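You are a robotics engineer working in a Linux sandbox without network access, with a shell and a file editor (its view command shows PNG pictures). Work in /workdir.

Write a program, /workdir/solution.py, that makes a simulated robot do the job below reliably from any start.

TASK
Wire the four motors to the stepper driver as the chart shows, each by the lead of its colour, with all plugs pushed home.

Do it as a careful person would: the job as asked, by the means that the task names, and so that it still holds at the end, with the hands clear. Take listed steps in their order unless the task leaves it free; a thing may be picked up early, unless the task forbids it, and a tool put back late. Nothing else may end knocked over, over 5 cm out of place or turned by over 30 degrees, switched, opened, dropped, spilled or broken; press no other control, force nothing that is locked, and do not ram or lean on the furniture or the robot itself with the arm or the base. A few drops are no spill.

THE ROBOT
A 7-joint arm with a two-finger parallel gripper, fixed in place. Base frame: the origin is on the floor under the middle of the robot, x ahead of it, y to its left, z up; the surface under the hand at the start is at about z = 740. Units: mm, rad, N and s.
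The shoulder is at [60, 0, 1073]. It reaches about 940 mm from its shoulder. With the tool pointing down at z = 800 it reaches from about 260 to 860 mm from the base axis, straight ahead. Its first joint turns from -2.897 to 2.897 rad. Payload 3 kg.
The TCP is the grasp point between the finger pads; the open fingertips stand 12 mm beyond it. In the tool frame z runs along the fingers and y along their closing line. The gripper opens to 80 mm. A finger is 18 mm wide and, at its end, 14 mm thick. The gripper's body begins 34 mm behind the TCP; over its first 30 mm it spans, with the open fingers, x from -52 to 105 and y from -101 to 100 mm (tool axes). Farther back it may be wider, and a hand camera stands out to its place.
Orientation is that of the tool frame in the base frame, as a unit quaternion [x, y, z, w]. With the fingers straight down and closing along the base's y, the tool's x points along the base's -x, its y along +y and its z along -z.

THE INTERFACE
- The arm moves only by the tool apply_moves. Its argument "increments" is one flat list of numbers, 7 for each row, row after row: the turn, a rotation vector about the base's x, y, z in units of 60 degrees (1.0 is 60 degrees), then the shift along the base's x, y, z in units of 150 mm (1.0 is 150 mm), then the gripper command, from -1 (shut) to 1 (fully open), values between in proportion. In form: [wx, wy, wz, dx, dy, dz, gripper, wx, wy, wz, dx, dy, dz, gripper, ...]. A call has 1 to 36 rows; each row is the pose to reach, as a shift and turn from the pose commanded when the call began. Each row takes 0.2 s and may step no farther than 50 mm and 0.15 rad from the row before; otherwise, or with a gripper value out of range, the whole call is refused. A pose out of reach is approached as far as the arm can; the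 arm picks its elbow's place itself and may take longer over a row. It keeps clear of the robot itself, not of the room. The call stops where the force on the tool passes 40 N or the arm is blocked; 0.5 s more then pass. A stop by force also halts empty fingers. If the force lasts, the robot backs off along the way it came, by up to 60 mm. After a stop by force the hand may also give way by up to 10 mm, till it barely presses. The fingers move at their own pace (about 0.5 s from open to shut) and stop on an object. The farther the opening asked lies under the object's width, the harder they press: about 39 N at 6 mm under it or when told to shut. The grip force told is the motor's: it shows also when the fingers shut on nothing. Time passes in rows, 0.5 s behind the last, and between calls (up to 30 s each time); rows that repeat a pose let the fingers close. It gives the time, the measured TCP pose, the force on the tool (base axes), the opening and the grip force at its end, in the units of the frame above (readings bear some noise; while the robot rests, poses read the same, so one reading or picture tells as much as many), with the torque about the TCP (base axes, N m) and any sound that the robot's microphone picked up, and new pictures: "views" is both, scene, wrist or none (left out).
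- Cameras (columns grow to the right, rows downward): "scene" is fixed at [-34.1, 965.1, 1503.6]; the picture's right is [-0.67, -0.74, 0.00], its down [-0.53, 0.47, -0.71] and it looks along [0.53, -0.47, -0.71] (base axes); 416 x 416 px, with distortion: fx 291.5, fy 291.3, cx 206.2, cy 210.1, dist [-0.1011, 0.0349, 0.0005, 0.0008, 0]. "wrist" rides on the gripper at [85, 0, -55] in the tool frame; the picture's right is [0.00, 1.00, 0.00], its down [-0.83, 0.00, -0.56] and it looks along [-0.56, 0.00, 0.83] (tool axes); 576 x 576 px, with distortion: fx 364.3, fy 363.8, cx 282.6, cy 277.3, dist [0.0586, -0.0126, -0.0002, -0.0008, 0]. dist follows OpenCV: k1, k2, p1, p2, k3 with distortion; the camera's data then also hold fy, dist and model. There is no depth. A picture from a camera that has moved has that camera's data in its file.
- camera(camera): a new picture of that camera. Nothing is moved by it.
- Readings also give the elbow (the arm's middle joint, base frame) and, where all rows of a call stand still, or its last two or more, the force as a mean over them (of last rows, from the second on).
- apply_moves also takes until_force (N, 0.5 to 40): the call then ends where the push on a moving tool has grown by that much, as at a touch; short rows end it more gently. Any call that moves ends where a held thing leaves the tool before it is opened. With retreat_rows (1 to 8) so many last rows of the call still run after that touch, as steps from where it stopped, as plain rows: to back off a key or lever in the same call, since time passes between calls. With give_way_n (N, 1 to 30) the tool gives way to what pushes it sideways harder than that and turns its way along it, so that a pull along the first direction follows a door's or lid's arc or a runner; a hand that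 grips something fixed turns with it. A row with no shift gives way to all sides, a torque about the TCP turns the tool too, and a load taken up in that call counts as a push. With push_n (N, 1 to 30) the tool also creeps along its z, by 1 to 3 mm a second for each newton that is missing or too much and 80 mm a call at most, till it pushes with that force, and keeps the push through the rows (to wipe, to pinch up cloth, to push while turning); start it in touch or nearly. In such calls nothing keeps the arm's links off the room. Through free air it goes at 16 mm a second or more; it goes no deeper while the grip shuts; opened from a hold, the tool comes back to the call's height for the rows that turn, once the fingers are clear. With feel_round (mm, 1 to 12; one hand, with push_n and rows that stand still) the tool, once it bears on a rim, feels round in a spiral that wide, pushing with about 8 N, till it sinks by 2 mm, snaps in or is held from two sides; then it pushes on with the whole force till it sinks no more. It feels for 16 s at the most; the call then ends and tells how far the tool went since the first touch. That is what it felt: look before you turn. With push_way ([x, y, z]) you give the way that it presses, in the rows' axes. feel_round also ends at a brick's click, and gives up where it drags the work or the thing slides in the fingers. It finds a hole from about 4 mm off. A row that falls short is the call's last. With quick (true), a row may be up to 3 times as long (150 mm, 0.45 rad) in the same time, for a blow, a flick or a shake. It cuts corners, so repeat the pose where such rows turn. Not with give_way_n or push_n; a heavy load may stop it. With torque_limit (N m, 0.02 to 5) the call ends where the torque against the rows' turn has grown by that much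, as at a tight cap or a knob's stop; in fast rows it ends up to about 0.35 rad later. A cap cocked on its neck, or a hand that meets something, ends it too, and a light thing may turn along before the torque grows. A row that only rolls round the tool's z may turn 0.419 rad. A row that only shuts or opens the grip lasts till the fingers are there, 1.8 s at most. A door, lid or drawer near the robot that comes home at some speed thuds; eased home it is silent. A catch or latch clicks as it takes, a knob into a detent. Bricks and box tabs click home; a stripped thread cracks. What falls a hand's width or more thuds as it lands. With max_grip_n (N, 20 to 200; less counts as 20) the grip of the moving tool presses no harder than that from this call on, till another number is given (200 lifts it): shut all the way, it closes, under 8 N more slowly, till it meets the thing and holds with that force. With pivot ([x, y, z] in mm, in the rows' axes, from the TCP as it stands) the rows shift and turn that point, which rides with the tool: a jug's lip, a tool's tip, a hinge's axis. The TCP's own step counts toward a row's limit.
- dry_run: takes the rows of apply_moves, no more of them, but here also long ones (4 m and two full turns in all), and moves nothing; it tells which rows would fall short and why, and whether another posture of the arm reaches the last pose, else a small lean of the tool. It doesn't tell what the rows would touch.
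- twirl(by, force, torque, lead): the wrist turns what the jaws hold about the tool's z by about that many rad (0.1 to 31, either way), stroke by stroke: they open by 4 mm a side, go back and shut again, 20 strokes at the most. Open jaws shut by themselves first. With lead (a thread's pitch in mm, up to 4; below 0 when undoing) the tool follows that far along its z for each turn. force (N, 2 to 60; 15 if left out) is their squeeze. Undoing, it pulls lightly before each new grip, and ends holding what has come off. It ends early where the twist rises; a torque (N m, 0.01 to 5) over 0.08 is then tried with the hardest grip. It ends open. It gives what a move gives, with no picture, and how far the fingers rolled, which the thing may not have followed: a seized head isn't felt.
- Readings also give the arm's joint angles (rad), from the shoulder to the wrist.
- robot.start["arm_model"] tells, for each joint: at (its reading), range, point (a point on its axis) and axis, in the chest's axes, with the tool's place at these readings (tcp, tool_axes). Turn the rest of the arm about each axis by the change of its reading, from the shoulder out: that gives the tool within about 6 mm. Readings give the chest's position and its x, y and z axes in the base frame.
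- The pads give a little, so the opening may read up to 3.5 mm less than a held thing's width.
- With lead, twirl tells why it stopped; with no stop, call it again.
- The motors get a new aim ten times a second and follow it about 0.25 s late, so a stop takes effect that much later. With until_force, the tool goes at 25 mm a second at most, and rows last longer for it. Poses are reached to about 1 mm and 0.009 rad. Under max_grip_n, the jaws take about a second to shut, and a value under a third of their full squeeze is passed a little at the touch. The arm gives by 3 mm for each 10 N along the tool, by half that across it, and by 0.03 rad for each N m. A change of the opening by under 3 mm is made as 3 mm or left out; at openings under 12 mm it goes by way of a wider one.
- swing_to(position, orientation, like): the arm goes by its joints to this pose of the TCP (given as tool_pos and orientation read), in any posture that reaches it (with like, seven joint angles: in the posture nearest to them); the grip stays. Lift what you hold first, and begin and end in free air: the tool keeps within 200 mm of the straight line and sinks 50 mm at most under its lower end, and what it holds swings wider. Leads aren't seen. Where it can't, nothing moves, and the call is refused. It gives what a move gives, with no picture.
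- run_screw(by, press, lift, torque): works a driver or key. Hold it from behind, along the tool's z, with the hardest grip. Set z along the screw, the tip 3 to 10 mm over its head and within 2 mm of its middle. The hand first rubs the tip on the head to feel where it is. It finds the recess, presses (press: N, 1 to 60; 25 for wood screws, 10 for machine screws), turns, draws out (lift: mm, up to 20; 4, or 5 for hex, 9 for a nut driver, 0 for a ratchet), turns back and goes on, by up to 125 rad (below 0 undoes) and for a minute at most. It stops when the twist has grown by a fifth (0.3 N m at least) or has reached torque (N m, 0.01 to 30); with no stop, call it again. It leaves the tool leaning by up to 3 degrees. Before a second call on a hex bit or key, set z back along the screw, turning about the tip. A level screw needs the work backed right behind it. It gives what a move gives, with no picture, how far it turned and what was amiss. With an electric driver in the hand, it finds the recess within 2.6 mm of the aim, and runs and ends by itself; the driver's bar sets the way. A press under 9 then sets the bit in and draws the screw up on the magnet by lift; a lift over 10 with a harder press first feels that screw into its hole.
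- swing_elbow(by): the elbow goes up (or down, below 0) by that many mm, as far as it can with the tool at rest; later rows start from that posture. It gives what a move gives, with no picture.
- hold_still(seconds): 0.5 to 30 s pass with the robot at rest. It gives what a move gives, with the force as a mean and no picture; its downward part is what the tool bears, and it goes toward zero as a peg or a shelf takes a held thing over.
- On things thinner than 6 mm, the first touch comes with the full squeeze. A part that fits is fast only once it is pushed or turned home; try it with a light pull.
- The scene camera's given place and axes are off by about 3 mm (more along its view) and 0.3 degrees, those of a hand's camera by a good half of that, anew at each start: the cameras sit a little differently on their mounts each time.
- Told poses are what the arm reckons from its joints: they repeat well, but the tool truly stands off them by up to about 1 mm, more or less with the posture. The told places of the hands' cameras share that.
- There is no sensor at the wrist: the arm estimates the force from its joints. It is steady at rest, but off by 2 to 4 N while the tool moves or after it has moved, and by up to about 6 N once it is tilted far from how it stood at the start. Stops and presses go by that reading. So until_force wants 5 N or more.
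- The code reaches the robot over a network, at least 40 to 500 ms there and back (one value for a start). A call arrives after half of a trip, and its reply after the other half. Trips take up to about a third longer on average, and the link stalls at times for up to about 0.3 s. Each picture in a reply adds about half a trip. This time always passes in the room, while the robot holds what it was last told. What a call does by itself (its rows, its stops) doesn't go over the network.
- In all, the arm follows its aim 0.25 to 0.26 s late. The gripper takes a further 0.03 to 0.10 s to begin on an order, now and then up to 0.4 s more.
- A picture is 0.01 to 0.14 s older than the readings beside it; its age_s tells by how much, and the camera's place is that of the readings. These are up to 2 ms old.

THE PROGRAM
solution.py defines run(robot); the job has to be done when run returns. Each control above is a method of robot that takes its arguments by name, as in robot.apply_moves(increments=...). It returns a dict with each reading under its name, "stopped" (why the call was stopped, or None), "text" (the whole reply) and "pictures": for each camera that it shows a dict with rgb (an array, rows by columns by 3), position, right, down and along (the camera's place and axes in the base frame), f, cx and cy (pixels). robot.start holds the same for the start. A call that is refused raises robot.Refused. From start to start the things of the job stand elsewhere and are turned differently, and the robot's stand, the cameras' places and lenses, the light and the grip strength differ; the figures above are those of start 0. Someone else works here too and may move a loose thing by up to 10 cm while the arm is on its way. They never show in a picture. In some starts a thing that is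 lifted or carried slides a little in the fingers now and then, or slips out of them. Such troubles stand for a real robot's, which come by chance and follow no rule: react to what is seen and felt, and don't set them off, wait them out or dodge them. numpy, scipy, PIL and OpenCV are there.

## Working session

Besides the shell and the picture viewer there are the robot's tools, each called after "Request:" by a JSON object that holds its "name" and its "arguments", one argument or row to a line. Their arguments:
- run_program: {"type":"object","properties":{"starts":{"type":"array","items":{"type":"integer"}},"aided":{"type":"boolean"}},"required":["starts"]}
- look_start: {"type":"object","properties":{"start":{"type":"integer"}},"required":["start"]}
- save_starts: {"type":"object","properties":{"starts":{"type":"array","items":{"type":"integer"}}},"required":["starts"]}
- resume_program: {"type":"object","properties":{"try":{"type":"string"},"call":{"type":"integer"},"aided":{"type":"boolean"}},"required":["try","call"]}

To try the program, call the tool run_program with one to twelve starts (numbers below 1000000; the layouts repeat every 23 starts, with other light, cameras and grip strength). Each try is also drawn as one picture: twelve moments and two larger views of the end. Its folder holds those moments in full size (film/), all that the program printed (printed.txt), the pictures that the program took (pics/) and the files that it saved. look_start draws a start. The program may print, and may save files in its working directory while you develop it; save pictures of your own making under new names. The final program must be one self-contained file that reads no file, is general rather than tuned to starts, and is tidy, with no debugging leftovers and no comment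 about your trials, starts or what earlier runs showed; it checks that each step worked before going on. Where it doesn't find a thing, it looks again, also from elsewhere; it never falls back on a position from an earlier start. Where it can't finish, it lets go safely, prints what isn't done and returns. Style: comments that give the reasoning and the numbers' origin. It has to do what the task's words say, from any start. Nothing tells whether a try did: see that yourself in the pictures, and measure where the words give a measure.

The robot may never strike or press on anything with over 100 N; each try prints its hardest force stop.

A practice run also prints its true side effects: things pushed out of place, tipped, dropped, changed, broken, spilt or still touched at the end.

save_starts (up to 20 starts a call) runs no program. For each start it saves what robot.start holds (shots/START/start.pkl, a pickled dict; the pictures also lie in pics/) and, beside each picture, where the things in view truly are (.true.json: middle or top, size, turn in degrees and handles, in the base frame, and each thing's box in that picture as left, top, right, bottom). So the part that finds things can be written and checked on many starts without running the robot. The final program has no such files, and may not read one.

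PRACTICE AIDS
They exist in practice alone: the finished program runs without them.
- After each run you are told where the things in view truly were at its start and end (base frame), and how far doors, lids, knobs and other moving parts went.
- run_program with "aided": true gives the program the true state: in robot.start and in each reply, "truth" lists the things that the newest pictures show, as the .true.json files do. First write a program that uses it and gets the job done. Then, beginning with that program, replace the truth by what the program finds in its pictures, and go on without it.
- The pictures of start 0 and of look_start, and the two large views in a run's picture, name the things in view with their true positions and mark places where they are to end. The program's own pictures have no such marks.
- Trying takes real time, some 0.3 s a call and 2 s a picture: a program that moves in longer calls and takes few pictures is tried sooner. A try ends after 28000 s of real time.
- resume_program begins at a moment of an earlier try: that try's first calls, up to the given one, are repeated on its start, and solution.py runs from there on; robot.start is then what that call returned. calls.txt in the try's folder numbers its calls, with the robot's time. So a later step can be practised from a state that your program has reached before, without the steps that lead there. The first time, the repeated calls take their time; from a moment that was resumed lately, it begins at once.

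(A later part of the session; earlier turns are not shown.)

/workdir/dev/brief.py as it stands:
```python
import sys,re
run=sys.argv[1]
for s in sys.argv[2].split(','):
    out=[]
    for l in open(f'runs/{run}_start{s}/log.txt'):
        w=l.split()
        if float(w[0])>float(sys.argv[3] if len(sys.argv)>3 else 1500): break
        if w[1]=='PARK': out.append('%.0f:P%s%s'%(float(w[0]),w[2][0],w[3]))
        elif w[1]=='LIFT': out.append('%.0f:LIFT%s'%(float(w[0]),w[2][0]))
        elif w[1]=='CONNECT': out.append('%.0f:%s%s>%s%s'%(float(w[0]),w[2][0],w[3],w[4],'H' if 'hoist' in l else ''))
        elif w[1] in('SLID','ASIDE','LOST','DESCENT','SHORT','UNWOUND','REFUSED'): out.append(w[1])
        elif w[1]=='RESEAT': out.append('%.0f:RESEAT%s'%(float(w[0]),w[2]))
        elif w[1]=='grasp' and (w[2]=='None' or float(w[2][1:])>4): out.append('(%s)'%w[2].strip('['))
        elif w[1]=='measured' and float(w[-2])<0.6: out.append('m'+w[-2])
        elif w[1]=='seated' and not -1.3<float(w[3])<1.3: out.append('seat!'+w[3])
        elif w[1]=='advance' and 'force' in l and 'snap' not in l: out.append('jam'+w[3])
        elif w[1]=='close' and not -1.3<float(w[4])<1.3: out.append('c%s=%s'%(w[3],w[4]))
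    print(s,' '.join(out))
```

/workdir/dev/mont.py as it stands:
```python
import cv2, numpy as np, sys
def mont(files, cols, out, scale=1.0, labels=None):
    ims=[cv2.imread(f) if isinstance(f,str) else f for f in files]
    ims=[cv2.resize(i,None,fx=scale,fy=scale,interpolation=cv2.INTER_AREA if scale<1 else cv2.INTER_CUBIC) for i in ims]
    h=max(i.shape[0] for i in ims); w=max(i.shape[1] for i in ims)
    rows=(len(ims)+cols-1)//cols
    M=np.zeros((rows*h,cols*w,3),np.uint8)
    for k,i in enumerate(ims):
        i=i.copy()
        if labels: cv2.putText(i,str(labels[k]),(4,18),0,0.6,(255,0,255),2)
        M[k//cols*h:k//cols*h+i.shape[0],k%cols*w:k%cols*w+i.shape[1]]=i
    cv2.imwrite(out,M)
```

Request:
{"name": "run_program", "arguments": {
  "starts": [138,161,140,163,98,104,153,202,225,248,158,181]
}}

```text
start 138: the program ran to its end; ended at 635 s after 294 calls; force stops 0; side effects: none; picture: runs/023_start138/film.png
truly, at the start (base frame, mm): motor lead middle [409.0, 433.0, 744.0]; lead plug middle [438.0, 559.0, 747.0], turned -30.0 degrees; lead plug middle [499.0, 521.0, 747.0], turned -31.0 degrees; motor lead middle [478.0, 378.0, 744.0]; lead plug middle [553.0, 478.0, 747.0], turned -56.0 degrees; lead plug middle [600.0, 423.0, 747.0], turned -51.0 degrees; motor lead middle [603.0, 245.0, 743.0]; lead plug middle [640.0, 367.0, 747.0], turned -33.0 degrees; lead plug middle [700.0, 328.0, 747.0], turned -33.0 degrees; motor lead middle [167.0, 625.0, 743.0]; lead plug middle [277.0, 691.0, 747.0], turned -75.0 degrees; lead plug middle [295.0, 621.0, 747.0], turned -75.0 degrees
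truly, at the end (base frame, mm): motor lead middle [346.0, 587.0, 755.0]; lead plug middle [332.0, 750.0, 772.0], turned -45.0 degrees; lead plug middle [509.0, 573.0, 772.0], turned -45.0 degrees; motor lead middle [347.0, 566.0, 755.0]; lead plug middle [396.0, 686.0, 772.0], turned -45.0 degrees; lead plug middle [474.0, 609.0, 772.0], turned -45.0 degrees; motor lead middle [518.0, 398.0, 755.0]; lead plug middle [545.0, 538.0, 772.0], turned -45.0 degrees; lead plug middle [658.0, 425.0, 772.0], turned -45.0 degrees; motor lead middle [570.0, 352.0, 756.0]; lead plug middle [580.0, 502.0, 772.0], turned -45.0 degrees; lead plug middle [722.0, 361.0, 772.0], turned -45.0 degrees
All eight plugs are home.

start 161: the program ran to its end; ended at 605 s after 279 calls; force stops 0; side effects: none; picture: runs/023_start161/film.png
truly, at the start (base frame, mm): motor lead middle [409.0, 433.0, 744.0]; lead plug middle [438.0, 559.0, 747.0], turned -30.0 degrees; lead plug middle [499.0, 521.0, 747.0], turned -31.0 degrees; motor lead middle [478.0, 378.0, 744.0]; lead plug middle [553.0, 478.0, 747.0], turned -56.0 degrees; lead plug middle [600.0, 423.0, 747.0], turned -51.0 degrees; motor lead middle [603.0, 245.0, 743.0]; lead plug middle [640.0, 367.0, 747.0], turned -33.0 degrees; lead plug middle [700.0, 328.0, 747.0], turned -33.0 degrees; motor lead middle [167.0, 625.0, 743.0]; lead plug middle [277.0, 691.0, 747.0], turned -75.0 degrees; lead plug middle [295.0, 621.0, 747.0], turned -75.0 degrees
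truly, at the end (base frame, mm): motor lead middle [346.0, 587.0, 756.0]; lead plug middle [332.0, 750.0, 772.0], turned -45.0 degrees; lead plug middle [509.0, 573.0, 772.0], turned -45.0 degrees; motor lead middle [348.0, 565.0, 756.0]; lead plug middle [396.0, 686.0, 772.0], turned -45.0 degrees; lead plug middle [474.0, 609.0, 772.0], turned -45.0 degrees; motor lead middle [519.0, 397.0, 756.0]; lead plug middle [545.0, 538.0, 772.0], turned -45.0 degrees; lead plug middle [658.0, 425.0, 772.0], turned -45.0 degrees; motor lead middle [571.0, 351.0, 759.0]; lead plug middle [580.0, 502.0, 772.0], turned -45.0 degrees; lead plug middle [721.0, 361.0, 772.0], turned -46.0 degrees
All eight plugs are home.

start 140: the program ran to its end; ended at 650 s after 290 calls; force stops 0; side effects: none; picture: runs/023_start140/film.png
truly, at the start (base frame, mm): motor lead middle [380.0, 318.0, 745.0]; lead plug middle [382.0, 446.0, 747.0], turned -17.0 degrees; lead plug middle [450.0, 424.0, 747.0], turned -18.0 degrees; motor lead middle [385.0, 279.0, 744.0]; lead plug middle [479.0, 362.0, 747.0], turned -65.0 degrees; lead plug middle [513.0, 300.0, 747.0], turned -66.0 degrees; motor lead middle [376.0, 136.0, 740.0]; lead plug middle [444.0, 241.0, 747.0], turned -51.0 degrees; lead plug middle [488.0, 195.0, 747.0], turned -46.0 degrees; motor lead middle [157.0, 462.0, 743.0]; lead plug middle [201.0, 581.0, 747.0], turned -37.0 degrees; lead plug middle [259.0, 538.0, 747.0], turned -37.0 degrees
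truly, at the end (base frame, mm): motor lead middle [310.0, 481.0, 755.0]; lead plug middle [297.0, 644.0, 772.0], turned -45.0 degrees; lead plug middle [474.0, 467.0, 772.0], turned -45.0 degrees; motor lead middle [312.0, 460.0, 755.0]; lead plug middle [361.0, 580.0, 772.0], turned -44.0 degrees; lead plug middle [438.0, 503.0, 772.0], turned -45.0 degrees; motor lead middle [484.0, 291.0, 755.0]; lead plug middle [509.0, 432.0, 772.0], turned -45.0 degrees; lead plug middle [623.0, 319.0, 772.0], turned -45.0 degrees; motor lead middle [534.0, 247.0, 756.0]; lead plug middle [545.0, 396.0, 772.0], turned -45.0 degrees; lead plug middle [686.0, 255.0, 772.0], turned -45.0 degrees
All eight plugs are home.

start 163: the program ran to its end; ended at 702 s after 292 calls; force stops 0; side effects: none; picture: runs/023_start163/film.png
truly, at the start (base frame, mm): motor lead middle [380.0, 318.0, 745.0]; lead plug middle [382.0, 446.0, 747.0], turned -17.0 degrees; lead plug middle [450.0, 424.0, 747.0], turned -18.0 degrees; motor lead middle [385.0, 279.0, 744.0]; lead plug middle [479.0, 362.0, 747.0], turned -65.0 degrees; lead plug middle [513.0, 300.0, 747.0], turned -66.0 degrees; motor lead middle [376.0, 136.0, 740.0]; lead plug middle [444.0, 241.0, 747.0], turned -51.0 degrees; lead plug middle [488.0, 195.0, 747.0], turned -46.0 degrees; motor lead middle [157.0, 462.0, 743.0]; lead plug middle [201.0, 581.0, 747.0], turned -37.0 degrees; lead plug middle [259.0, 538.0, 747.0], turned -37.0 degrees
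truly, at the end (base frame, mm): motor lead middle [311.0, 480.0, 755.0]; lead plug middle [297.0, 644.0, 772.0], turned -45.0 degrees; lead plug middle [474.0, 467.0, 772.0], turned -45.0 degrees; motor lead middle [312.0, 461.0, 755.0]; lead plug middle [361.0, 580.0, 772.0], turned -45.0 degrees; lead plug middle [438.0, 503.0, 772.0], turned -45.0 degrees; motor lead middle [484.0, 291.0, 755.0]; lead plug middle [510.0, 432.0, 772.0], turned -45.0 degrees; lead plug middle [623.0, 319.0, 772.0], turned -45.0 degrees; motor lead middle [534.0, 246.0, 757.0]; lead plug middle [545.0, 396.0, 772.0], turned -45.0 degrees; lead plug middle [686.0, 255.0, 772.0], turned -45.0 degrees
All eight plugs are home.

start 98: the program ran to its end; ended at 538 s after 245 calls; force stops 0; side effects: none; picture: runs/023_start98/film.png
truly, at the start (base frame, mm): motor lead middle [458.0, 391.0, 745.0]; lead plug middle [492.0, 504.0, 747.0], turned -35.0 degrees; lead plug middle [556.0, 483.0, 747.0], turned -40.0 degrees; motor lead middle [461.0, 276.0, 743.0]; lead plug middle [509.0, 395.0, 747.0], turned -38.0 degrees; lead plug middle [565.0, 350.0, 747.0], turned -38.0 degrees; motor lead middle [586.0, 168.0, 743.0]; lead plug middle [639.0, 285.0, 747.0], turned -41.0 degrees; lead plug middle [694.0, 238.0, 747.0], turned -41.0 degrees; motor lead middle [368.0, 429.0, 743.0]; lead plug middle [374.0, 562.0, 747.0], turned -16.0 degrees; lead plug middle [429.0, 531.0, 747.0], turned -10.0 degrees
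truly, at the end (base frame, mm): motor lead middle [416.0, 516.0, 756.0]; lead plug middle [403.0, 679.0, 772.0], turned -45.0 degrees; lead plug middle [580.0, 502.0, 772.0], turned -45.0 degrees; motor lead middle [419.0, 493.0, 756.0]; lead plug middle [467.0, 616.0, 772.0], turned -45.0 degrees; lead plug middle [545.0, 538.0, 772.0], turned -45.0 degrees; motor lead middle [589.0, 328.0, 755.0]; lead plug middle [616.0, 467.0, 772.0], turned -45.0 degrees; lead plug middle [729.0, 354.0, 772.0], turned -45.0 degrees; motor lead middle [640.0, 283.0, 756.0]; lead plug middle [651.0, 432.0, 772.0], turned -45.0 degrees; lead plug middle [793.0, 290.0, 772.0], turned -45.0 degrees
All eight plugs are home.

start 104: the program ran to its end; ended at 447 s after 200 calls; force stops 0; side effects: none; picture: runs/023_start104/film.png
truly, at the start (base frame, mm): motor lead middle [303.0, 493.0, 744.0]; lead plug middle [367.0, 603.0, 747.0], turned -48.0 degrees; lead plug middle [415.0, 550.0, 747.0], turned -48.0 degrees; motor lead middle [364.0, 406.0, 743.0]; lead plug middle [457.0, 494.0, 747.0], turned -63.0 degrees; lead plug middle [490.0, 429.0, 747.0], turned -63.0 degrees; motor lead middle [413.0, 319.0, 743.0]; lead plug middle [521.0, 386.0, 747.0], turned -75.0 degrees; lead plug middle [540.0, 316.0, 747.0], turned -75.0 degrees; motor lead middle [184.0, 483.0, 741.0]; lead plug middle [252.0, 591.0, 747.0], turned -48.0 degrees; lead plug middle [300.0, 537.0, 747.0], turned -48.0 degrees
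truly, at the end (base frame, mm): motor lead middle [311.0, 621.0, 755.0]; lead plug middle [297.0, 785.0, 772.0], turned -45.0 degrees; lead plug middle [474.0, 609.0, 772.0], turned -45.0 degrees; motor lead middle [312.0, 600.0, 755.0]; lead plug middle [361.0, 722.0, 772.0], turned -45.0 degrees; lead plug middle [438.0, 644.0, 771.0], turned -45.0 degrees; motor lead middle [483.0, 434.0, 755.0]; lead plug middle [509.0, 573.0, 772.0], turned -45.0 degrees; lead plug middle [623.0, 460.0, 772.0], turned -45.0 degrees; motor lead middle [534.0, 389.0, 755.0]; lead plug middle [545.0, 538.0, 772.0], turned -45.0 degrees; lead plug middle [686.0, 396.0, 772.0], turned -45.0 degrees
All eight plugs are home.

start 153: the program ran to its end; ended at 648 s after 278 calls; force stops 0; side effects: none; picture: runs/023_start153/film.png
truly, at the start (base frame, mm): motor lead middle [400.0, 338.0, 743.0]; lead plug middle [465.0, 448.0, 747.0], turned -47.0 degrees; lead plug middle [514.0, 396.0, 747.0], turned -47.0 degrees; motor lead middle [525.0, 215.0, 744.0]; lead plug middle [546.0, 338.0, 747.0], turned -25.0 degrees; lead plug middle [602.0, 317.0, 747.0], turned -24.0 degrees; motor lead middle [586.0, 207.0, 744.0]; lead plug middle [715.0, 251.0, 747.0], turned -82.0 degrees; lead plug middle [701.0, 173.0, 747.0], turned -86.0 degrees; motor lead middle [285.0, 417.0, 743.0]; lead plug middle [322.0, 539.0, 747.0], turned -33.0 degrees; lead plug middle [383.0, 499.0, 747.0], turned -33.0 degrees
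truly, at the end (base frame, mm): motor lead middle [380.0, 481.0, 755.0]; lead plug middle [368.0, 644.0, 772.0], turned -45.0 degrees; lead plug middle [544.0, 467.0, 772.0], turned -48.0 degrees; motor lead middle [391.0, 466.0, 761.0]; lead plug middle [431.0, 580.0, 772.0], turned 135.0 degrees; lead plug middle [509.0, 503.0, 772.0], turned 135.0 degrees; motor lead middle [553.0, 295.0, 752.0]; lead plug middle [580.0, 432.0, 772.0], turned -45.0 degrees; lead plug middle [693.0, 319.0, 772.0], turned -45.0 degrees; motor lead middle [604.0, 248.0, 755.0]; lead plug middle [616.0, 396.0, 772.0], turned -45.0 degrees; lead plug middle [757.0, 255.0, 772.0], turned -45.0 degrees
All eight plugs are home.

start 202: the program ran to its end; ended at 585 s after 264 calls; force stops 0; side effects: none; picture: runs/023_start202/film.png
truly, at the start (base frame, mm): motor lead middle [258.0, 508.0, 743.0]; lead plug middle [355.0, 592.0, 747.0], turned -66.0 degrees; lead plug middle [385.0, 526.0, 747.0], turned -66.0 degrees; motor lead middle [504.0, 275.0, 744.0]; lead plug middle [530.0, 412.0, 747.0], turned -22.0 degrees; lead plug middle [589.0, 355.0, 747.0], turned -21.0 degrees; motor lead middle [446.0, 228.0, 744.0]; lead plug middle [539.0, 318.0, 747.0], turned -61.0 degrees; lead plug middle [567.0, 256.0, 747.0], turned -59.0 degrees; motor lead middle [204.0, 494.0, 745.0]; lead plug middle [196.0, 623.0, 747.0], turned -12.0 degrees; lead plug middle [267.0, 605.0, 747.0], turned -14.0 degrees
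truly, at the end (base frame, mm): motor lead middle [311.0, 551.0, 756.0]; lead plug middle [297.0, 715.0, 772.0], turned -45.0 degrees; lead plug middle [474.0, 538.0, 772.0], turned -45.0 degrees; motor lead middle [320.0, 537.0, 761.0]; lead plug middle [361.0, 651.0, 772.0], turned 135.0 degrees; lead plug middle [439.0, 573.0, 772.0], turned 134.0 degrees; motor lead middle [483.0, 365.0, 753.0]; lead plug middle [509.0, 502.0, 772.0], turned -45.0 degrees; lead plug middle [622.0, 389.0, 772.0], turned -45.0 degrees; motor lead middle [534.0, 318.0, 755.0]; lead plug middle [545.0, 467.0, 772.0], turned -45.0 degrees; lead plug middle [686.0, 325.0, 772.0], turned -45.0 degrees
All eight plugs are home.

start 225: the program ran to its end; ended at 862 s after 383 calls; force stops 0; side effects: none; picture: runs/023_start225/film.png
truly, at the start (base frame, mm): motor lead middle [258.0, 508.0, 743.0]; lead plug middle [355.0, 592.0, 747.0], turned -66.0 degrees; lead plug middle [385.0, 526.0, 747.0], turned -66.0 degrees; motor lead middle [504.0, 275.0, 744.0]; lead plug middle [530.0, 412.0, 747.0], turned -22.0 degrees; lead plug middle [589.0, 355.0, 747.0], turned -21.0 degrees; motor lead middle [446.0, 228.0, 744.0]; lead plug middle [539.0, 318.0, 747.0], turned -61.0 degrees; lead plug middle [567.0, 256.0, 747.0], turned -59.0 degrees; motor lead middle [204.0, 495.0, 745.0]; lead plug middle [195.0, 623.0, 747.0], turned -12.0 degrees; lead plug middle [267.0, 605.0, 747.0], turned -14.0 degrees
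truly, at the end (base frame, mm): motor lead middle [311.0, 550.0, 755.0]; lead plug middle [297.0, 715.0, 772.0], turned -45.0 degrees; lead plug middle [474.0, 538.0, 772.0], turned -45.0 degrees; motor lead middle [395.0, 561.0, 759.0]; lead plug middle [361.0, 651.0, 772.0], turned 135.0 degrees; lead plug middle [438.0, 573.0, 772.0], turned 135.0 degrees; motor lead middle [483.0, 365.0, 753.0]; lead plug middle [509.0, 503.0, 772.0], turned -45.0 degrees; lead plug middle [623.0, 389.0, 772.0], turned -45.0 degrees; motor lead middle [534.0, 318.0, 756.0]; lead plug middle [545.0, 467.0, 772.0], turned -45.0 degrees; lead plug middle [686.0, 326.0, 772.0], turned -45.0 degrees
All eight plugs are home.

start 248: the program ran to its end; ended at 647 s after 285 calls; force stops 0; side effects: none; picture: runs/023_start248/film.png
truly, at the start (base frame, mm): motor lead middle [258.0, 508.0, 743.0]; lead plug middle [355.0, 592.0, 747.0], turned -66.0 degrees; lead plug middle [385.0, 526.0, 747.0], turned -66.0 degrees; motor lead middle [504.0, 275.0, 744.0]; lead plug middle [530.0, 412.0, 747.0], turned -22.0 degrees; lead plug middle [589.0, 355.0, 747.0], turned -21.0 degrees; motor lead middle [446.0, 228.0, 744.0]; lead plug middle [539.0, 318.0, 747.0], turned -61.0 degrees; lead plug middle [567.0, 256.0, 747.0], turned -59.0 degrees; motor lead middle [204.0, 494.0, 745.0]; lead plug middle [196.0, 623.0, 747.0], turned -12.0 degrees; lead plug middle [267.0, 605.0, 747.0], turned -14.0 degrees
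truly, at the end (base frame, mm): motor lead middle [311.0, 551.0, 755.0]; lead plug middle [297.0, 715.0, 772.0], turned -45.0 degrees; lead plug middle [474.0, 538.0, 771.0], turned -46.0 degrees; motor lead middle [322.0, 536.0, 760.0]; lead plug middle [361.0, 651.0, 772.0], turned 135.0 degrees; lead plug middle [439.0, 573.0, 772.0], turned 135.0 degrees; motor lead middle [482.0, 365.0, 753.0]; lead plug middle [509.0, 502.0, 772.0], turned -45.0 degrees; lead plug middle [623.0, 389.0, 772.0], turned -45.0 degrees; motor lead middle [534.0, 318.0, 756.0]; lead plug middle [545.0, 467.0, 772.0], turned -45.0 degrees; lead plug middle [686.0, 325.0, 772.0], turned -45.0 degrees
All eight plugs are home.

start 158: the program ran to its end; ended at 618 s after 262 calls; force stops 0; side effects: none; picture: runs/023_start158/film.png
truly, at the start (base frame, mm): motor lead middle [435.0, 467.0, 744.0]; lead plug middle [415.0, 594.0, 747.0], turned -6.0 degrees; lead plug middle [481.0, 584.0, 747.0], turned -5.0 degrees; motor lead middle [476.0, 381.0, 744.0]; lead plug middle [567.0, 469.0, 747.0], turned -62.0 degrees; lead plug middle [602.0, 405.0, 747.0], turned -61.0 degrees; motor lead middle [521.0, 174.0, 743.0]; lead plug middle [548.0, 299.0, 747.0], turned -29.0 degrees; lead plug middle [611.0, 264.0, 747.0], turned -29.0 degrees; motor lead middle [274.0, 549.0, 743.0]; lead plug middle [304.0, 673.0, 747.0], turned -30.0 degrees; lead plug middle [366.0, 637.0, 747.0], turned -30.0 degrees
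truly, at the end (base frame, mm): motor lead middle [364.0, 605.0, 758.0]; lead plug middle [332.0, 750.0, 772.0], turned 135.0 degrees; lead plug middle [509.0, 573.0, 772.0], turned 135.0 degrees; motor lead middle [348.0, 566.0, 755.0]; lead plug middle [396.0, 686.0, 772.0], turned -45.0 degrees; lead plug middle [474.0, 609.0, 772.0], turned -45.0 degrees; motor lead middle [518.0, 399.0, 755.0]; lead plug middle [545.0, 538.0, 772.0], turned -45.0 degrees; lead plug middle [658.0, 425.0, 772.0], turned -45.0 degrees; motor lead middle [569.0, 354.0, 756.0]; lead plug middle [580.0, 502.0, 772.0], turned -45.0 degrees; lead plug middle [722.0, 361.0, 772.0], turned -45.0 degrees
All eight plugs are home.

start 181: the program ran to its end; ended at 639 s after 295 calls; force stops 0; side effects: none; picture: runs/023_start181/film.png
truly, at the start (base frame, mm): motor lead middle [435.0, 467.0, 744.0]; lead plug middle [415.0, 594.0, 747.0], turned -6.0 degrees; lead plug middle [481.0, 584.0, 747.0], turned -5.0 degrees; motor lead middle [476.0, 381.0, 744.0]; lead plug middle [567.0, 469.0, 747.0], turned -62.0 degrees; lead plug middle [602.0, 405.0, 747.0], turned -61.0 degrees; motor lead middle [521.0, 174.0, 743.0]; lead plug middle [548.0, 299.0, 747.0], turned -29.0 degrees; lead plug middle [611.0, 264.0, 747.0], turned -29.0 degrees; motor lead middle [274.0, 549.0, 743.0]; lead plug middle [304.0, 673.0, 747.0], turned -30.0 degrees; lead plug middle [366.0, 637.0, 747.0], turned -30.0 degrees
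truly, at the end (base frame, mm): motor lead middle [365.0, 605.0, 758.0]; lead plug middle [333.0, 750.0, 772.0], turned 135.0 degrees; lead plug middle [509.0, 573.0, 772.0], turned 135.0 degrees; motor lead middle [347.0, 566.0, 755.0]; lead plug middle [396.0, 686.0, 772.0], turned -45.0 degrees; lead plug middle [474.0, 609.0, 772.0], turned -45.0 degrees; motor lead middle [518.0, 398.0, 755.0]; lead plug middle [545.0, 538.0, 772.0], turned -45.0 degrees; lead plug middle [658.0, 424.0, 772.0], turned -45.0 degrees; motor lead middle [569.0, 354.0, 755.0]; lead plug middle [580.0, 502.0, 772.0], turned -45.0 degrees; lead plug middle [722.0, 361.0, 772.0], turned -45.0 degrees
All eight plugs are home.
```

```bash
cd /workdir; python dev/brief.py 023 138,161,140,163,98,104,153,202,225,248,158,181; grep -h -E "FORCESTOP|PULLED" runs/023_start*/log.txt | cut -c1-200; grep -c snap runs/023_start*/log.txt | tr '\n' ' '; cat dev/maps.py
```

```text
138 30:LIFTg 86:Pg0 118:Pg1 152:Py0 185:Py1 217:r0>0 258:r0>3 (6.37) ASIDE 292:r0>3 331:g0>1 371:g0>2 412:b0>4 452:b0>6 493:y0>5H SLID ASIDE 549:y0>5 588:y0>7
161 31:LIFTg 87:Pg0 118:Py0 150:Py1 182:r0>0 224:r0>3 (6.37) ASIDE 257:r0>3 298:g0>1 339:g0>2 380:b0>4 420:b0>6 462:y0>5H SLID ASIDE 518:y0>5 558:y0>7 c7=-1.57
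140 UNWOUND 38:LIFTg 96:Py0 127:Py1 160:r0>0 203:r0>3 (5.00) ASIDE 238:r0>3 280:g0>1 jam8.61 322:g0>2 365:b1>6 (12.6) ASIDE UNWOUND 408:b1>6 452:b0>4 494:y0>5H SLID ASIDE UNWOUND 559:y0>5 602:y0>7
163 33:LIFTg UNWOUND 102:Py0 138:Py1 174:r0>0 SLID ASIDE 218:r1>3 264:r0>0 311:g0>1 357:g0>2 404:b1>6 (12.2) ASIDE 444:b1>6 487:b0>4 535:y0>5H SLID ASIDE UNWOUND 604:y0>5 650:y0>7
98 30:LIFTg 59:Pg0 90:Py0 121:Py1 155:r0>0 196:r0>3 (5.00) ASIDE 234:r0>3 273:g0>1 312:g0>2 352:b0>4 393:b0>6 435:y0>5H 492:y0>7
104 31:LIFTy 86:r0>0 126:r0>3 166:g0>1 LOST LOST 194:g0>1 237:g0>2 278:b0>4 318:b0>6 358:y0>5 399:y0>7
153 32:Py0 67:Py1 102:r0>0 145:r0>3 187:LIFTb 245:Pb1 281:Pb0 316:g0>1 (5.00) SLID ASIDE 359:g0>1 400:g0>2 445:b0>4 488:b0>6 532:y0>5H UNWOUND 599:y0>7
202 30:Py0 64:Py1 97:r0>0 139:r0>3 181:LIFTb 234:Pb0 268:g0>1 SLID ASIDE 310:g0>1 349:g0>2 391:b0>4 432:b0>6 474:y0>5H SHORT UNWOUND 538:y0>7
225 31:Py0 66:Py1 98:r0>0 141:r0>3 182:LIFTb 237:Pb0 UNWOUND 279:g0>1 (8.00) ASIDE 316:g0>1 (13.0) DESCENT 341:g1>2 (5.00) ASIDE 376:g0>1 (4.52) 420:g0>2 SLID ASIDE 462:g0>2 SLID ASIDE 504:g0>2 SLID ASIDE 546:g0>2 588:b0>4 SLID ASIDE 627:b0>4 jam7.34 670:b0>6 713:y0>5H SLID ASIDE 770:y0>5 813:y0>7
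248 32:Py0 LOST 62:Py0 94:Py1 127:r0>0 169:r0>3 211:LIFTb LOST 239:LIFTb 294:Pb0 327:g0>1 (6.30) ASIDE 363:g0>1 407:g0>2 449:b0>4 494:b0>6 536:y0>5H SHORT UNWOUND 601:y0>7
158 33:LIFTg 92:Py0 126:Py1 162:r0>0 (6.37) ASIDE 198:r0>0 (4.10) SLID ASIDE 244:r1>3 287:r0>0 333:g0>1 376:g0>2 419:b0>4 463:b0>6 507:y0>5H 568:y0>7
181 30:LIFTg 86:Py0 117:Py1 150:r0>0 (12.8) ASIDE 186:r0>0 (12.2) ASIDE 221:r0>0 (7.00) ASIDE 254:r0>0 SLID ASIDE 292:r1>3 333:r0>0 377:g0>1 416:g0>2 456:b0>4 494:b0>6 536:y0>5H 593:y0>7
runs/023_start104/log.txt:8 runs/023_start138/log.txt:8 runs/023_start140/log.txt:8 runs/023_start153/log.txt:8 runs/023_start158/log.txt:8 runs/023_start161/log.txt:8 runs/023_start163/log.txt:8 runs/023_start181/log.txt:8 runs/023_start202/log.txt:8 runs/023_start225/log.txt:8 runs/023_start248/log.txt:8 runs/023_start98/log.txt:8 import sys,glob; sys.path.insert(0,'dev')
from mont import mont
import cv2
run=sys.argv[1]; starts=sys.argv[2].split(','); cols=int(sys.argv[3]) if len(sys.argv)>3 else 5; sel=sys.argv[4] if len(sys.argv)>4 else ':'
fs=[];lab=[]
for s in starts:
    r=eval('sorted(glob.glob(f"runs/{run}_start{s}/map*.png"))[%s]'%sel)+[cv2.resize(cv2.imread(f)[10:],(368,152)) for f in glob.glob(f'runs/{run}_start{s}/top*.png')]
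    if sel=='0:0' : pass
    fs+=r; lab+=[s]+['']*(len(r)-1)
mont(fs,cols,'dev/a.png',1.0,lab)
```

```bash
cd /workdir && ls && ls src dev && wc -l src/* && cat dev/build.sh
```

```text
__pycache__
dev
pics
runs
shots
solution.py
src
start0
dev:
__pycache__
a.png
b.png
base.py
brief.py
build.sh
cal.pkl
coarse.pkl
data.py
geo.py
h_job_old.py
maps.py
mkresume.sh
mont.py
o.txt
overs.py
pics.py
pt.py
r_direct.py
r_fault.py
r_lay.py
r_none.py
r_park.py
r_post.py
r_reach.py
r_resume.py
s1.png
s2.png
sol.py
src_v1
src_v2
src_v3
src_v4
t_cal.py
t_col.py
t_cross.py
t_cross2.py
t_hold.py
t_over.py
t_plug.py
t_press.py
t_rig.py
t_slid.py
t_stuck.py
tops.py
w1.png
w2.png
x_blue.py
z_debug.py

src:
a_head.py
b_view.py
c_arm.py
d_rig.py
e_sock.py
f_plug.py
g_bench.py
h_grasp.py
i_hand.py
j_job.py
   85 src/a_head.py
   41 src/b_view.py
   80 src/c_arm.py
   55 src/d_rig.py
  114 src/e_sock.py
  262 src/f_plug.py
   59 src/g_bench.py
  140 src/h_grasp.py
  307 src/i_hand.py
  336 src/j_job.py
 1479 total
#!/bin/sh
# dev build: sh dev/build.sh [extra file] ; final: sh dev/build.sh final
cd /workdir
if [ "$1" = final ]; then cat src/*.py | grep -v '#D$' > solution.py
else cat src/*.py dev/z_debug.py $1 > dev/sol.py; [ -n "$1" ] && cp dev/sol.py solution.py; fi
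python -m py_compile dev/sol.py
```

```bash
cd /workdir && cat src/a_head.py src/b_view.py src/c_arm.py src/d_rig.py src/e_sock.py
```

```text
"""Wire four stepper motors to their driver, as the chart behind them shows.

The rig is found in the scene camera, the chart is read, and the sockets are measured with the hand camera, which
also calibrates that camera's mounting. Then, lead by lead: plugs of other leads that would get buried or dragged
are laid aside, and each plug is measured where it lies, taken, measured again in the fingers and pushed straight
in till it snaps. At the end every socket gets a close look.

Lengths are in mm, forces in N, and angles in rad unless they are said to be degrees.
"""
import cv2
import numpy as np
from scipy.optimize import least_squares
from scipy.spatial.transform import Rotation

UP = np.array([0.0, 0.0, 1.0])
BENCH_Z = 740.0                      # from the robot's description

# The rig (two motors, the driver, two motors, screwed down in one row) in its own frame:
# u to the right along the row, v from the common front plane to the back, h above the bench.
# Sizes are measured on the parts; where the rig stands is always taken from pictures.
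SOCKET_U = np.array([-275.0, -185.0, -75.0, -25.0, 25.0, 75.0, 185.0, 275.0])
SOCKET_NAMES = ["motor X", "motor Y", "driver Y", "driver X", "driver Z", "driver E", "motor Z", "motor E"]
SOCKET_H = 32.0
MOTOR_U = SOCKET_U[[0, 1, 6, 7]]
COLOURS = ["red", "green", "blue", "yellow"]  #D
CABLE_LENGTH = 410.0                 # between a lead's two plugs

GRIP_PITCH = 12.0                    # degrees; leaning back so, the palm stays off the driver's top edge
GRIP_BACK = 3.5                      # TCP behind the body's middle: the fingers end 4 mm before the socket
CARRY_H = 62.0                       # TCP height at which a held plug passes over the plugged cables
TRAVEL_H = 110.0                     # TCP height that clears the whole rig (the motor shafts end at 86)
HANG_H = 435.0                       # TCP height at which the far plug of a hanging lead touches the bench
HOME_GAP = 2.0                       # a plug counts as home within this; the pictures tell it to about 1 mm
RIM_GAP = 9.5                        # a 13 mm nose that is stopped farther out than this is on the socket's rim
# Where (u, v) plugs may be laid: the hand can turn there without meeting the rig, the cable still lies on the
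# bench, and the bench's left edge and the things at its right end are 20 mm or more away.
LAYING_AREA = np.arange(-375, 366, 10), np.arange(-170, -89, 10)


def unit(a):
    return a / np.linalg.norm(a, axis=-1, keepdims=True)


def turn(rotvec):
    return Rotation.from_rotvec(rotvec).as_matrix()


def heading(yaw):
    return np.array([np.cos(yaw), np.sin(yaw), 0.0])


def wrap(angle):
    return (angle + np.pi) % (2 * np.pi) - np.pi


def grid(*axes):
    return np.stack(np.meshgrid(*axes, indexing="ij"), -1).reshape(-1, len(axes)).astype(float)


def sample(image, pixels):
    """Bilinear look-up of an image at pixel places of any shape."""
    flat = np.asarray(pixels, np.float32).reshape(-1, 2)
    count = len(flat)
    flat = np.pad(flat, ((0, -count % 1024), (0, 0))).reshape(-1, 1024, 2)
    out = cv2.remap(image, flat, None, cv2.INTER_LINEAR, borderMode=cv2.BORDER_REPLICATE)
    return out.reshape((-1,) + image.shape[2:])[:count].reshape(pixels.shape[:-1] + image.shape[2:])


class Rig:
    """The rig's frame: origin on the bench below the middle of the driver's front."""

    def __init__(self, origin, yaw):
        self.origin, self.yaw = np.array(origin, float), yaw
        self.v = heading(yaw)
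        self.u = np.cross(self.v, UP)
        self.axes = np.stack([self.u, self.v, UP], 1)

    def world(self, uvh):
        return self.origin + np.asarray(uvh, float) @ self.axes.T

    def local(self, point):
        return (point - self.origin) @ self.axes

    def mouth(self, index):
        return self.world([SOCKET_U[index], 0, SOCKET_H])


class View:
    """One picture with its camera's geometry."""

    def __init__(self, picture, mount=None):
        self.rgb = np.asarray(picture["rgb"], np.float32)
        self.size = self.rgb.shape[1::-1]
        self.told_position = np.array(picture["position"], float)
        a, _, b = np.linalg.svd(np.array([picture["right"], picture["down"], picture["along"]], float))
        self.told_axes = a @ b
        self.focal = np.array([picture["f"], picture.get("fy", picture["f"])])
        self.centre = np.array([picture["cx"], picture["cy"]])
        self.dist = np.array(picture.get("dist", np.zeros(5)), float)
        self.remount(np.zeros(6) if mount is None else mount)

    def remount(self, mount):
        """Correct the told camera by a shift (mm) and a turn (rad), both in its own axes."""
        self.position = self.told_position + mount[:3] @ self.told_axes
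        self.axes = turn(mount[3:]) @ self.told_axes

    def project(self, points):
        q = (points - self.position) @ self.axes.T
        depth = np.maximum(q[..., 2], 1e-3)
        x, y = q[..., 0] / depth, q[..., 1] / depth
        k1, k2, p1, p2, k3 = self.dist
        r2 = np.minimum(x * x + y * y, 2.0)      # the lens model only holds within the picture
        gain = 1 + r2 * (k1 + r2 * (k2 + r2 * k3))
        bent = np.stack([x * gain + 2 * p1 * x * y + p2 * (r2 + 2 * x * x),
                         y * gain + p1 * (r2 + 2 * y * y) + 2 * p2 * x * y], -1)
        return np.clip(bent * self.focal + self.centre, -1e4, 1e4)

    def inside(self, pixels, margin=2):
        return np.all((pixels > margin) & (pixels < np.array(self.size) - 1 - margin), -1)

    def on_plane(self, pixels, point, normal):
        """Where the rays through these pixels meet a plane."""
        matrix = np.array([[self.focal[0], 0, self.centre[0]], [0, self.focal[1], self.centre[1]], [0, 0, 1]])
        flat = cv2.undistortPoints(np.asarray(pixels, float).reshape(-1, 1, 2), matrix, self.dist).reshape(-1, 2)
        rays = np.c_[flat, np.ones(len(flat))] @ self.axes
        return self.position + rays * ((point - self.position) @ normal / (rays @ normal))[:, None]


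def tool_axes(yaw, pitch=0.0, roll=0.0):
    """Tool orientation with the camera behind the fingers, looking along yaw.

    pitch (degrees) leans the fingertips forward, roll (degrees) turns the hand about the heading.
    """
    ahead = heading(yaw)
    left = np.cross(UP, ahead)
    z = -UP * np.cos(np.radians(pitch)) + ahead * np.sin(np.radians(pitch))
    return turn(ahead * np.radians(roll)) @ np.stack([np.cross(left, z), left, z], 1)


class Arm:
    """Moves to absolute poses. The robot's rows count from the last commanded pose, so that is tracked."""

    def __init__(self, robot):
        self.robot, self.reply, self.opening = robot, robot.start, 80.0
        self.heard, self.stopped = "", None
        self.anchor()

    @property
    def position(self):
        return np.array(self.reply["tool_pos"], float)

    @property
    def axes(self):
        return Rotation.from_quat(self.reply["orientation"]).as_matrix()

    @property  #D
    def force(self):  #D
        return np.array(self.reply.get("mean force", self.reply["force"]), float)  #D
    @property
    def width(self):
        return self.reply["grip_width"]

    def anchor(self):
        """In free air, and after a stop, the tool stands where it was told."""
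        self.aim, self.aim_axes = self.position, self.axes

    def move(self, position=None, axes=None, opening=None, step=40.0, rest=1, ease=False, pressing=False, **options):
        """Go straight to a pose, step mm a row, and rest there for some rows. False if it stopped or fell short.

        With ease it starts and ends slowly, so that a hanging lead doesn't swing.
        """
        start, start_axes = self.aim, self.aim_axes
        shift = np.zeros(3) if position is None else position - start
        spin = Rotation.from_matrix(np.eye(3) if axes is None else axes @ start_axes.T).as_rotvec()
        self.opening = self.opening if opening is None else opening
        length = max(np.linalg.norm(shift) / step, np.linalg.norm(spin) / 0.13, 1e-6)     # a row may turn 0.15 rad
        count = int(np.ceil(length * (1.5 if ease else 1)))
        shares = np.minimum(np.arange(1, count + rest + 1) / count, 1.0)
        if ease:
            shares = shares ** 2 * (3 - 2 * shares)
        self.heard, done = "", 0.0
        for batch in np.array_split(shares, (len(shares) + 35) // 36):        # a call has 36 rows at most
            rows = [np.r_[share * spin / (np.pi / 3), share * shift / 150, self.opening / 40 - 1]
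                    for share in batch - done]
            self.reply = self.robot.apply_moves(increments=np.ravel(rows).tolist(), **options)
            self.heard += str(self.reply.get("heard", ""))
            self.stopped, done = self.reply["stopped"], batch[-1]
            if self.stopped and "limit" in self.stopped: LOG("  FORCESTOP", self.position, self.opening, options)  #D
            if self.stopped:
                break
        self.aim, self.aim_axes = start + shift, turn(spin) @ start_axes
        if self.stopped or not pressing:
            self.anchor()
        if not self.stopped and np.linalg.norm(self.aim - start - shift) > 5: LOG("  SHORT", self.aim - start - shift, self.reply["joint angles"])  #D
        return not self.stopped and np.linalg.norm(self.aim - start - shift) < 8

    def swing(self, position, axes, like):
        """Go to a pose by the joints, in the posture nearest to like."""
        orientation = Rotation.from_matrix(axes).as_quat().tolist()
        try:
            self.reply = self.robot.swing_to(position=position.tolist(), orientation=orientation, like=like)
        except self.robot.Refused:
            LOG("  REFUSED swing")  #D
            self.reply = self.robot.swing_elbow(by=200)
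        self.stopped = self.reply["stopped"]
        self.anchor()


def search_rig(views, centre, half, step, yaws):
    """Best place and heading of the rig on a grid, by its look from afar.

    The driver (220 x 68 x 62) is dark and cold, the motors are grey, and bright warm wood lies on all four
    sides. The worst of the four sides counts, so that a dark stripe or a box at an edge doesn't pass.
    """
    offsets = np.arange(-half - 450, half + 450, step)
    count = len(offsets)
    floor = grid(centre[0] + offsets, centre[1] + offsets, [BENCH_Z])
    warmth, light = {}, {}
    for h in (0, 8, 32, 54):
        total, seen = np.zeros((len(floor), 2), np.float32), np.zeros(len(floor), np.float32)
        for view in views:
            log = np.log(cv2.GaussianBlur(view.rgb, (0, 0), 1.0) + 12)
            cues = np.stack([3 * np.clip(log[..., 0] - log[..., 2], -0.1, 0.5), log[..., 1]], -1)
            pixels = view.project(floor + h * UP)
            visible = view.inside(pixels)
            total += sample(cues, pixels) * visible[:, None]
            seen += visible
        warmth[h], light[h] = np.where(seen > 0, total.T / np.maximum(seen, 1), np.nan)
    driver = grid(np.linspace(-102, 102, 13), [8, 60])
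    motors = grid(np.r_[MOTOR_U - 12, MOTOR_U + 12], [14, 55])
    sides = [grid(np.arange(-300, 301, 40), [-45]), grid(np.arange(-300, 301, 40), [150]),
             grid([-345], [-20, 0, 20]), grid([345], [-20, 0, 20])]
    reach = np.linalg.norm(floor[:, :2], axis=1)
    allowed = (np.abs(floor[:, :2] - centre[:2]).max(1) <= half) & (reach > 400) & (reach < 1000)
    best = -np.inf, None
    for yaw in yaws:
        frame = Rig([0, 0, 0], yaw)
        cells = np.flatnonzero(allowed & (floor @ frame.v > 0.75 * reach))     # the sockets face the robot
        if not len(cells):
            continue

        def mean(layer, points):
            shifts = np.round(points @ frame.axes[:2, :2].T / step).astype(int) @ [count, 1]
            values = layer[cells[:, None] + shifts]
            known = np.isfinite(values).sum(1)
            return np.where(known > 0.6 * len(points), np.nansum(values, 1) / np.maximum(known, 1), np.nan)

        wood = np.array([mean(warmth[0], side) + mean(light[0], side) for side in sides])
        dark = np.mean([mean(warmth[h], driver) + mean(light[h], driver) for h in (8, 32, 54)], 0)
        grey = np.mean([mean(warmth[h], motors) for h in (8, 32)], 0) - mean(warmth[0], sides[0])
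        score = np.nan_to_num(0.5 * (wood.min(0) + wood.mean(0)) - dark - 0.5 * grey, nan=-np.inf)
        k = np.argmax(score)
        if score[k] > best[0]:
            best = score[k], Rig(floor[cells[k]], yaw)
    return best[1]


def find_rig(views, near=None):
    """Search all that is within reach (or the surroundings of an earlier find), then refine. None if unseen."""
    near = near or search_rig(views, np.zeros(2), 1000, 10, np.radians(np.arange(-180, 180, 4)))
    return near and search_rig(views, near.origin, 80, 5, near.yaw + np.radians(np.arange(-8, 9, 1.0)))


# Stroke ends (u, h) of the printed letters, from the letter's middle. They are 10 mm high and stand
# 20 mm above the driver's sockets and 20 mm below the motors'.
LETTERS = {"X": [(-3.6, -5, 3.6, 5), (-3.6, 5, 3.6, -5)],
           "Y": [(-3.6, 5, 0, -0.6), (3.6, 5, 0, -0.6), (0, -0.6, 0, -5)],
           "Z": [(-3.3, 4.2, 3.0, 4.2), (2.7, 3.8, -2.8, -3.8), (-3.2, -4.2, 3.3, -4.2)],
           "E": [(-3.05, -4.2, -3.05, 4.2), (-3, 4.2, 3.1, 4.2), (-3, 0, 2.8, 0), (-3, -4.2, 3.4, -4.2)]}
FACE_STEP = 0.4                      # mm per pixel of the straightened front


def socket_template(index, letter=True):
    """How a socket looks on the straightened front: (us, hs, grey), with us, hs counted from its middle."""
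    kind, name = SOCKET_NAMES[index].split()
    side = 1 if kind == "driver" else -1
    us = np.arange(-25, 26) * FACE_STEP
    hs = side * np.arange(-18, 68 if letter else 19) * FACE_STEP
    u, h = np.meshgrid(us, hs)

    def inked(distance):
        return np.clip(0.5 - distance / FACE_STEP, 0, 1)

    hole = inked(np.maximum(np.abs(u) - 6.45, np.abs(h) - 4.45))
    rim = inked(np.maximum(np.abs(u) - 7.2, np.abs(h) - 5.2)) - hole
    point = np.stack([u, h - 20 * side], -1)
    distance = np.full(u.shape, np.inf)
    for stroke in LETTERS[name]:
        a, b = np.array(stroke[:2], float), np.array(stroke[2:], float)
        along = np.clip((point - a) @ (b - a) / ((b - a) @ (b - a)), 0, 1)
        distance = np.minimum(distance, np.linalg.norm(point - a - along[..., None] * (b - a), axis=-1))
    text = inked(np.maximum(distance - 0.9, np.abs(point[..., 1]) - 5))
    grey = 0.15 * hole + 0.7 * rim + text if kind == "driver" else -0.8 * hole - 0.1 * rim - text
    return us, hs, cv2.GaussianBlur(grey.astype(np.float32), (0, 0), 1.0)


def socket_map(view, rig, index, reach, letter=True):
    """Match of one socket at each shift (du, dh) up to reach mm on the front plane: (dus, dhs, scores)."""
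    us, hs, template = socket_template(index, letter)
    pad = int(reach / FACE_STEP)
    du, dh = us[1] - us[0], hs[1] - hs[0]
    u, h = np.meshgrid(us[0] + du * np.arange(-pad, len(us) + pad), hs[0] + dh * np.arange(-pad, len(hs) + pad))
    pixels = view.project(rig.world(np.stack([SOCKET_U[index] + u, 0 * u, SOCKET_H + h], -1)))
    patch = cv2.GaussianBlur(sample(view.rgb, pixels).mean(-1), (0, 0), 0.8)
    scores = cv2.matchTemplate(patch, template, cv2.TM_CCOEFF_NORMED)
    outside = cv2.matchTemplate((~view.inside(pixels)).astype(np.float32), np.ones_like(template), cv2.TM_CCORR)
    shifts = np.arange(-pad, pad + 1)
    return du * shifts, dh * shifts, np.where(outside < 0.5, scores, 0).astype(np.float32)


def sight_socket(view, rig, index, reach, letter=True):
    """The point of the front plane at which a socket's middle is seen, or None."""
    dus, dhs, scores = socket_map(view, rig, index, reach, letter)
    row, column = np.unravel_index(np.argmax(scores), scores.shape)
    if scores[row, column] < 0.68 or min(row, column) == 0 or max(row, column) == len(dus) - 1:
        return None

    def peak(values, k, line):
        a, b, c = line[k - 1:k + 2]
        return values[k] + (values[1] - values[0]) * 0.5 * (a - c) / min(a - 2 * b + c, -1e-6)

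    return rig.world([SOCKET_U[index] + peak(dus, column, scores[row]), 0,
                      SOCKET_H + peak(dhs, row, scores[:, column])])


def vote_rig(views, rig):
    """Shift and turn the coarse rig till most sockets are seen where it puts them."""
    trials = grid(np.arange(-45, 46, 1.5), np.arange(-36, 37, 2.0), np.radians(np.arange(-5, 5.1, 0.4)))
    votes = np.zeros(len(trials))
    for view in views:
        eye = rig.local(view.position)
        for index, u in enumerate(SOCKET_U):
            if not view.inside(view.project(rig.mouth(index)), -30):
                continue
            dus, dhs, scores = socket_map(view, rig, index, 70)
            true = np.c_[trials[:, 0] + u * np.cos(trials[:, 2]), trials[:, 1] + u * np.sin(trials[:, 2]),
                         np.full(len(trials), SOCKET_H)]
            seen = eye + (true - eye) * (eye[1] / (eye[1] - true[:, 1]))[:, None]
            cells = np.c_[(seen[:, 0] - u - dus[0]) / (dus[1] - dus[0]),
                          (seen[:, 2] - SOCKET_H - dhs[0]) / (dhs[1] - dhs[0])]
            votes += sample(cv2.dilate(np.maximum(scores, 0) ** 3, np.ones((7, 7))), cells)
    du, dv, dyaw = trials[np.argmax(votes)]
    return Rig(rig.world([du, dv, 0]), rig.yaw + dyaw)


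def calibrate(views, rig):
    """Fit the rig's pose and the hand camera's mounting error to the sockets seen from several sides.

    Returns (rig, mount), or None where too few sockets agree.
    """
    rig, mount = vote_rig(views, rig), np.zeros(6)
    for reach in (7, 4):
        sights = []
        for view in views:
            for index in range(8):
                point = sight_socket(view, rig, index, reach)
                if point is not None:
                    sights.append((view, index, view.project(point)))
        if len(sights) < 8 or len({index for _, index, _ in sights}) < 6:
            return None

        def misses(x):
            trial = Rig(x[:3], x[3])
            for view in views:
                view.remount(x[4:])
            seen = [view.project(trial.mouth(index)) - pixel for view, index, pixel in sights]
            # Spreads: 0.7 px for a sight; the mount is told to be off by about 2 mm and 0.2 degrees.
            return np.r_[np.ravel(seen) / 0.7, (x[2] - BENCH_Z) / 0.6, x[4:7] / 1.5, x[7:] / 0.003]

        fit = least_squares(misses, np.r_[rig.origin, rig.yaw, mount], loss="soft_l1",
                            x_scale=np.r_[1, 1, 1, 0.003, 1, 1, 1, 0.003, 0.003, 0.003])
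        errors = 0.7 * np.abs(misses(fit.x)[:2 * len(sights)])
        rig, mount = Rig(fit.x[:3], fit.x[3]), fit.x[4:]
    LOG("cal", len(sights), sorted({i for _, i, _ in sights}), np.median(errors), mount[:3], np.degrees(mount[3:]), rig.origin, np.degrees(rig.yaw))  #D
    return (rig, mount) if np.median(errors) < 1.5 else None
```

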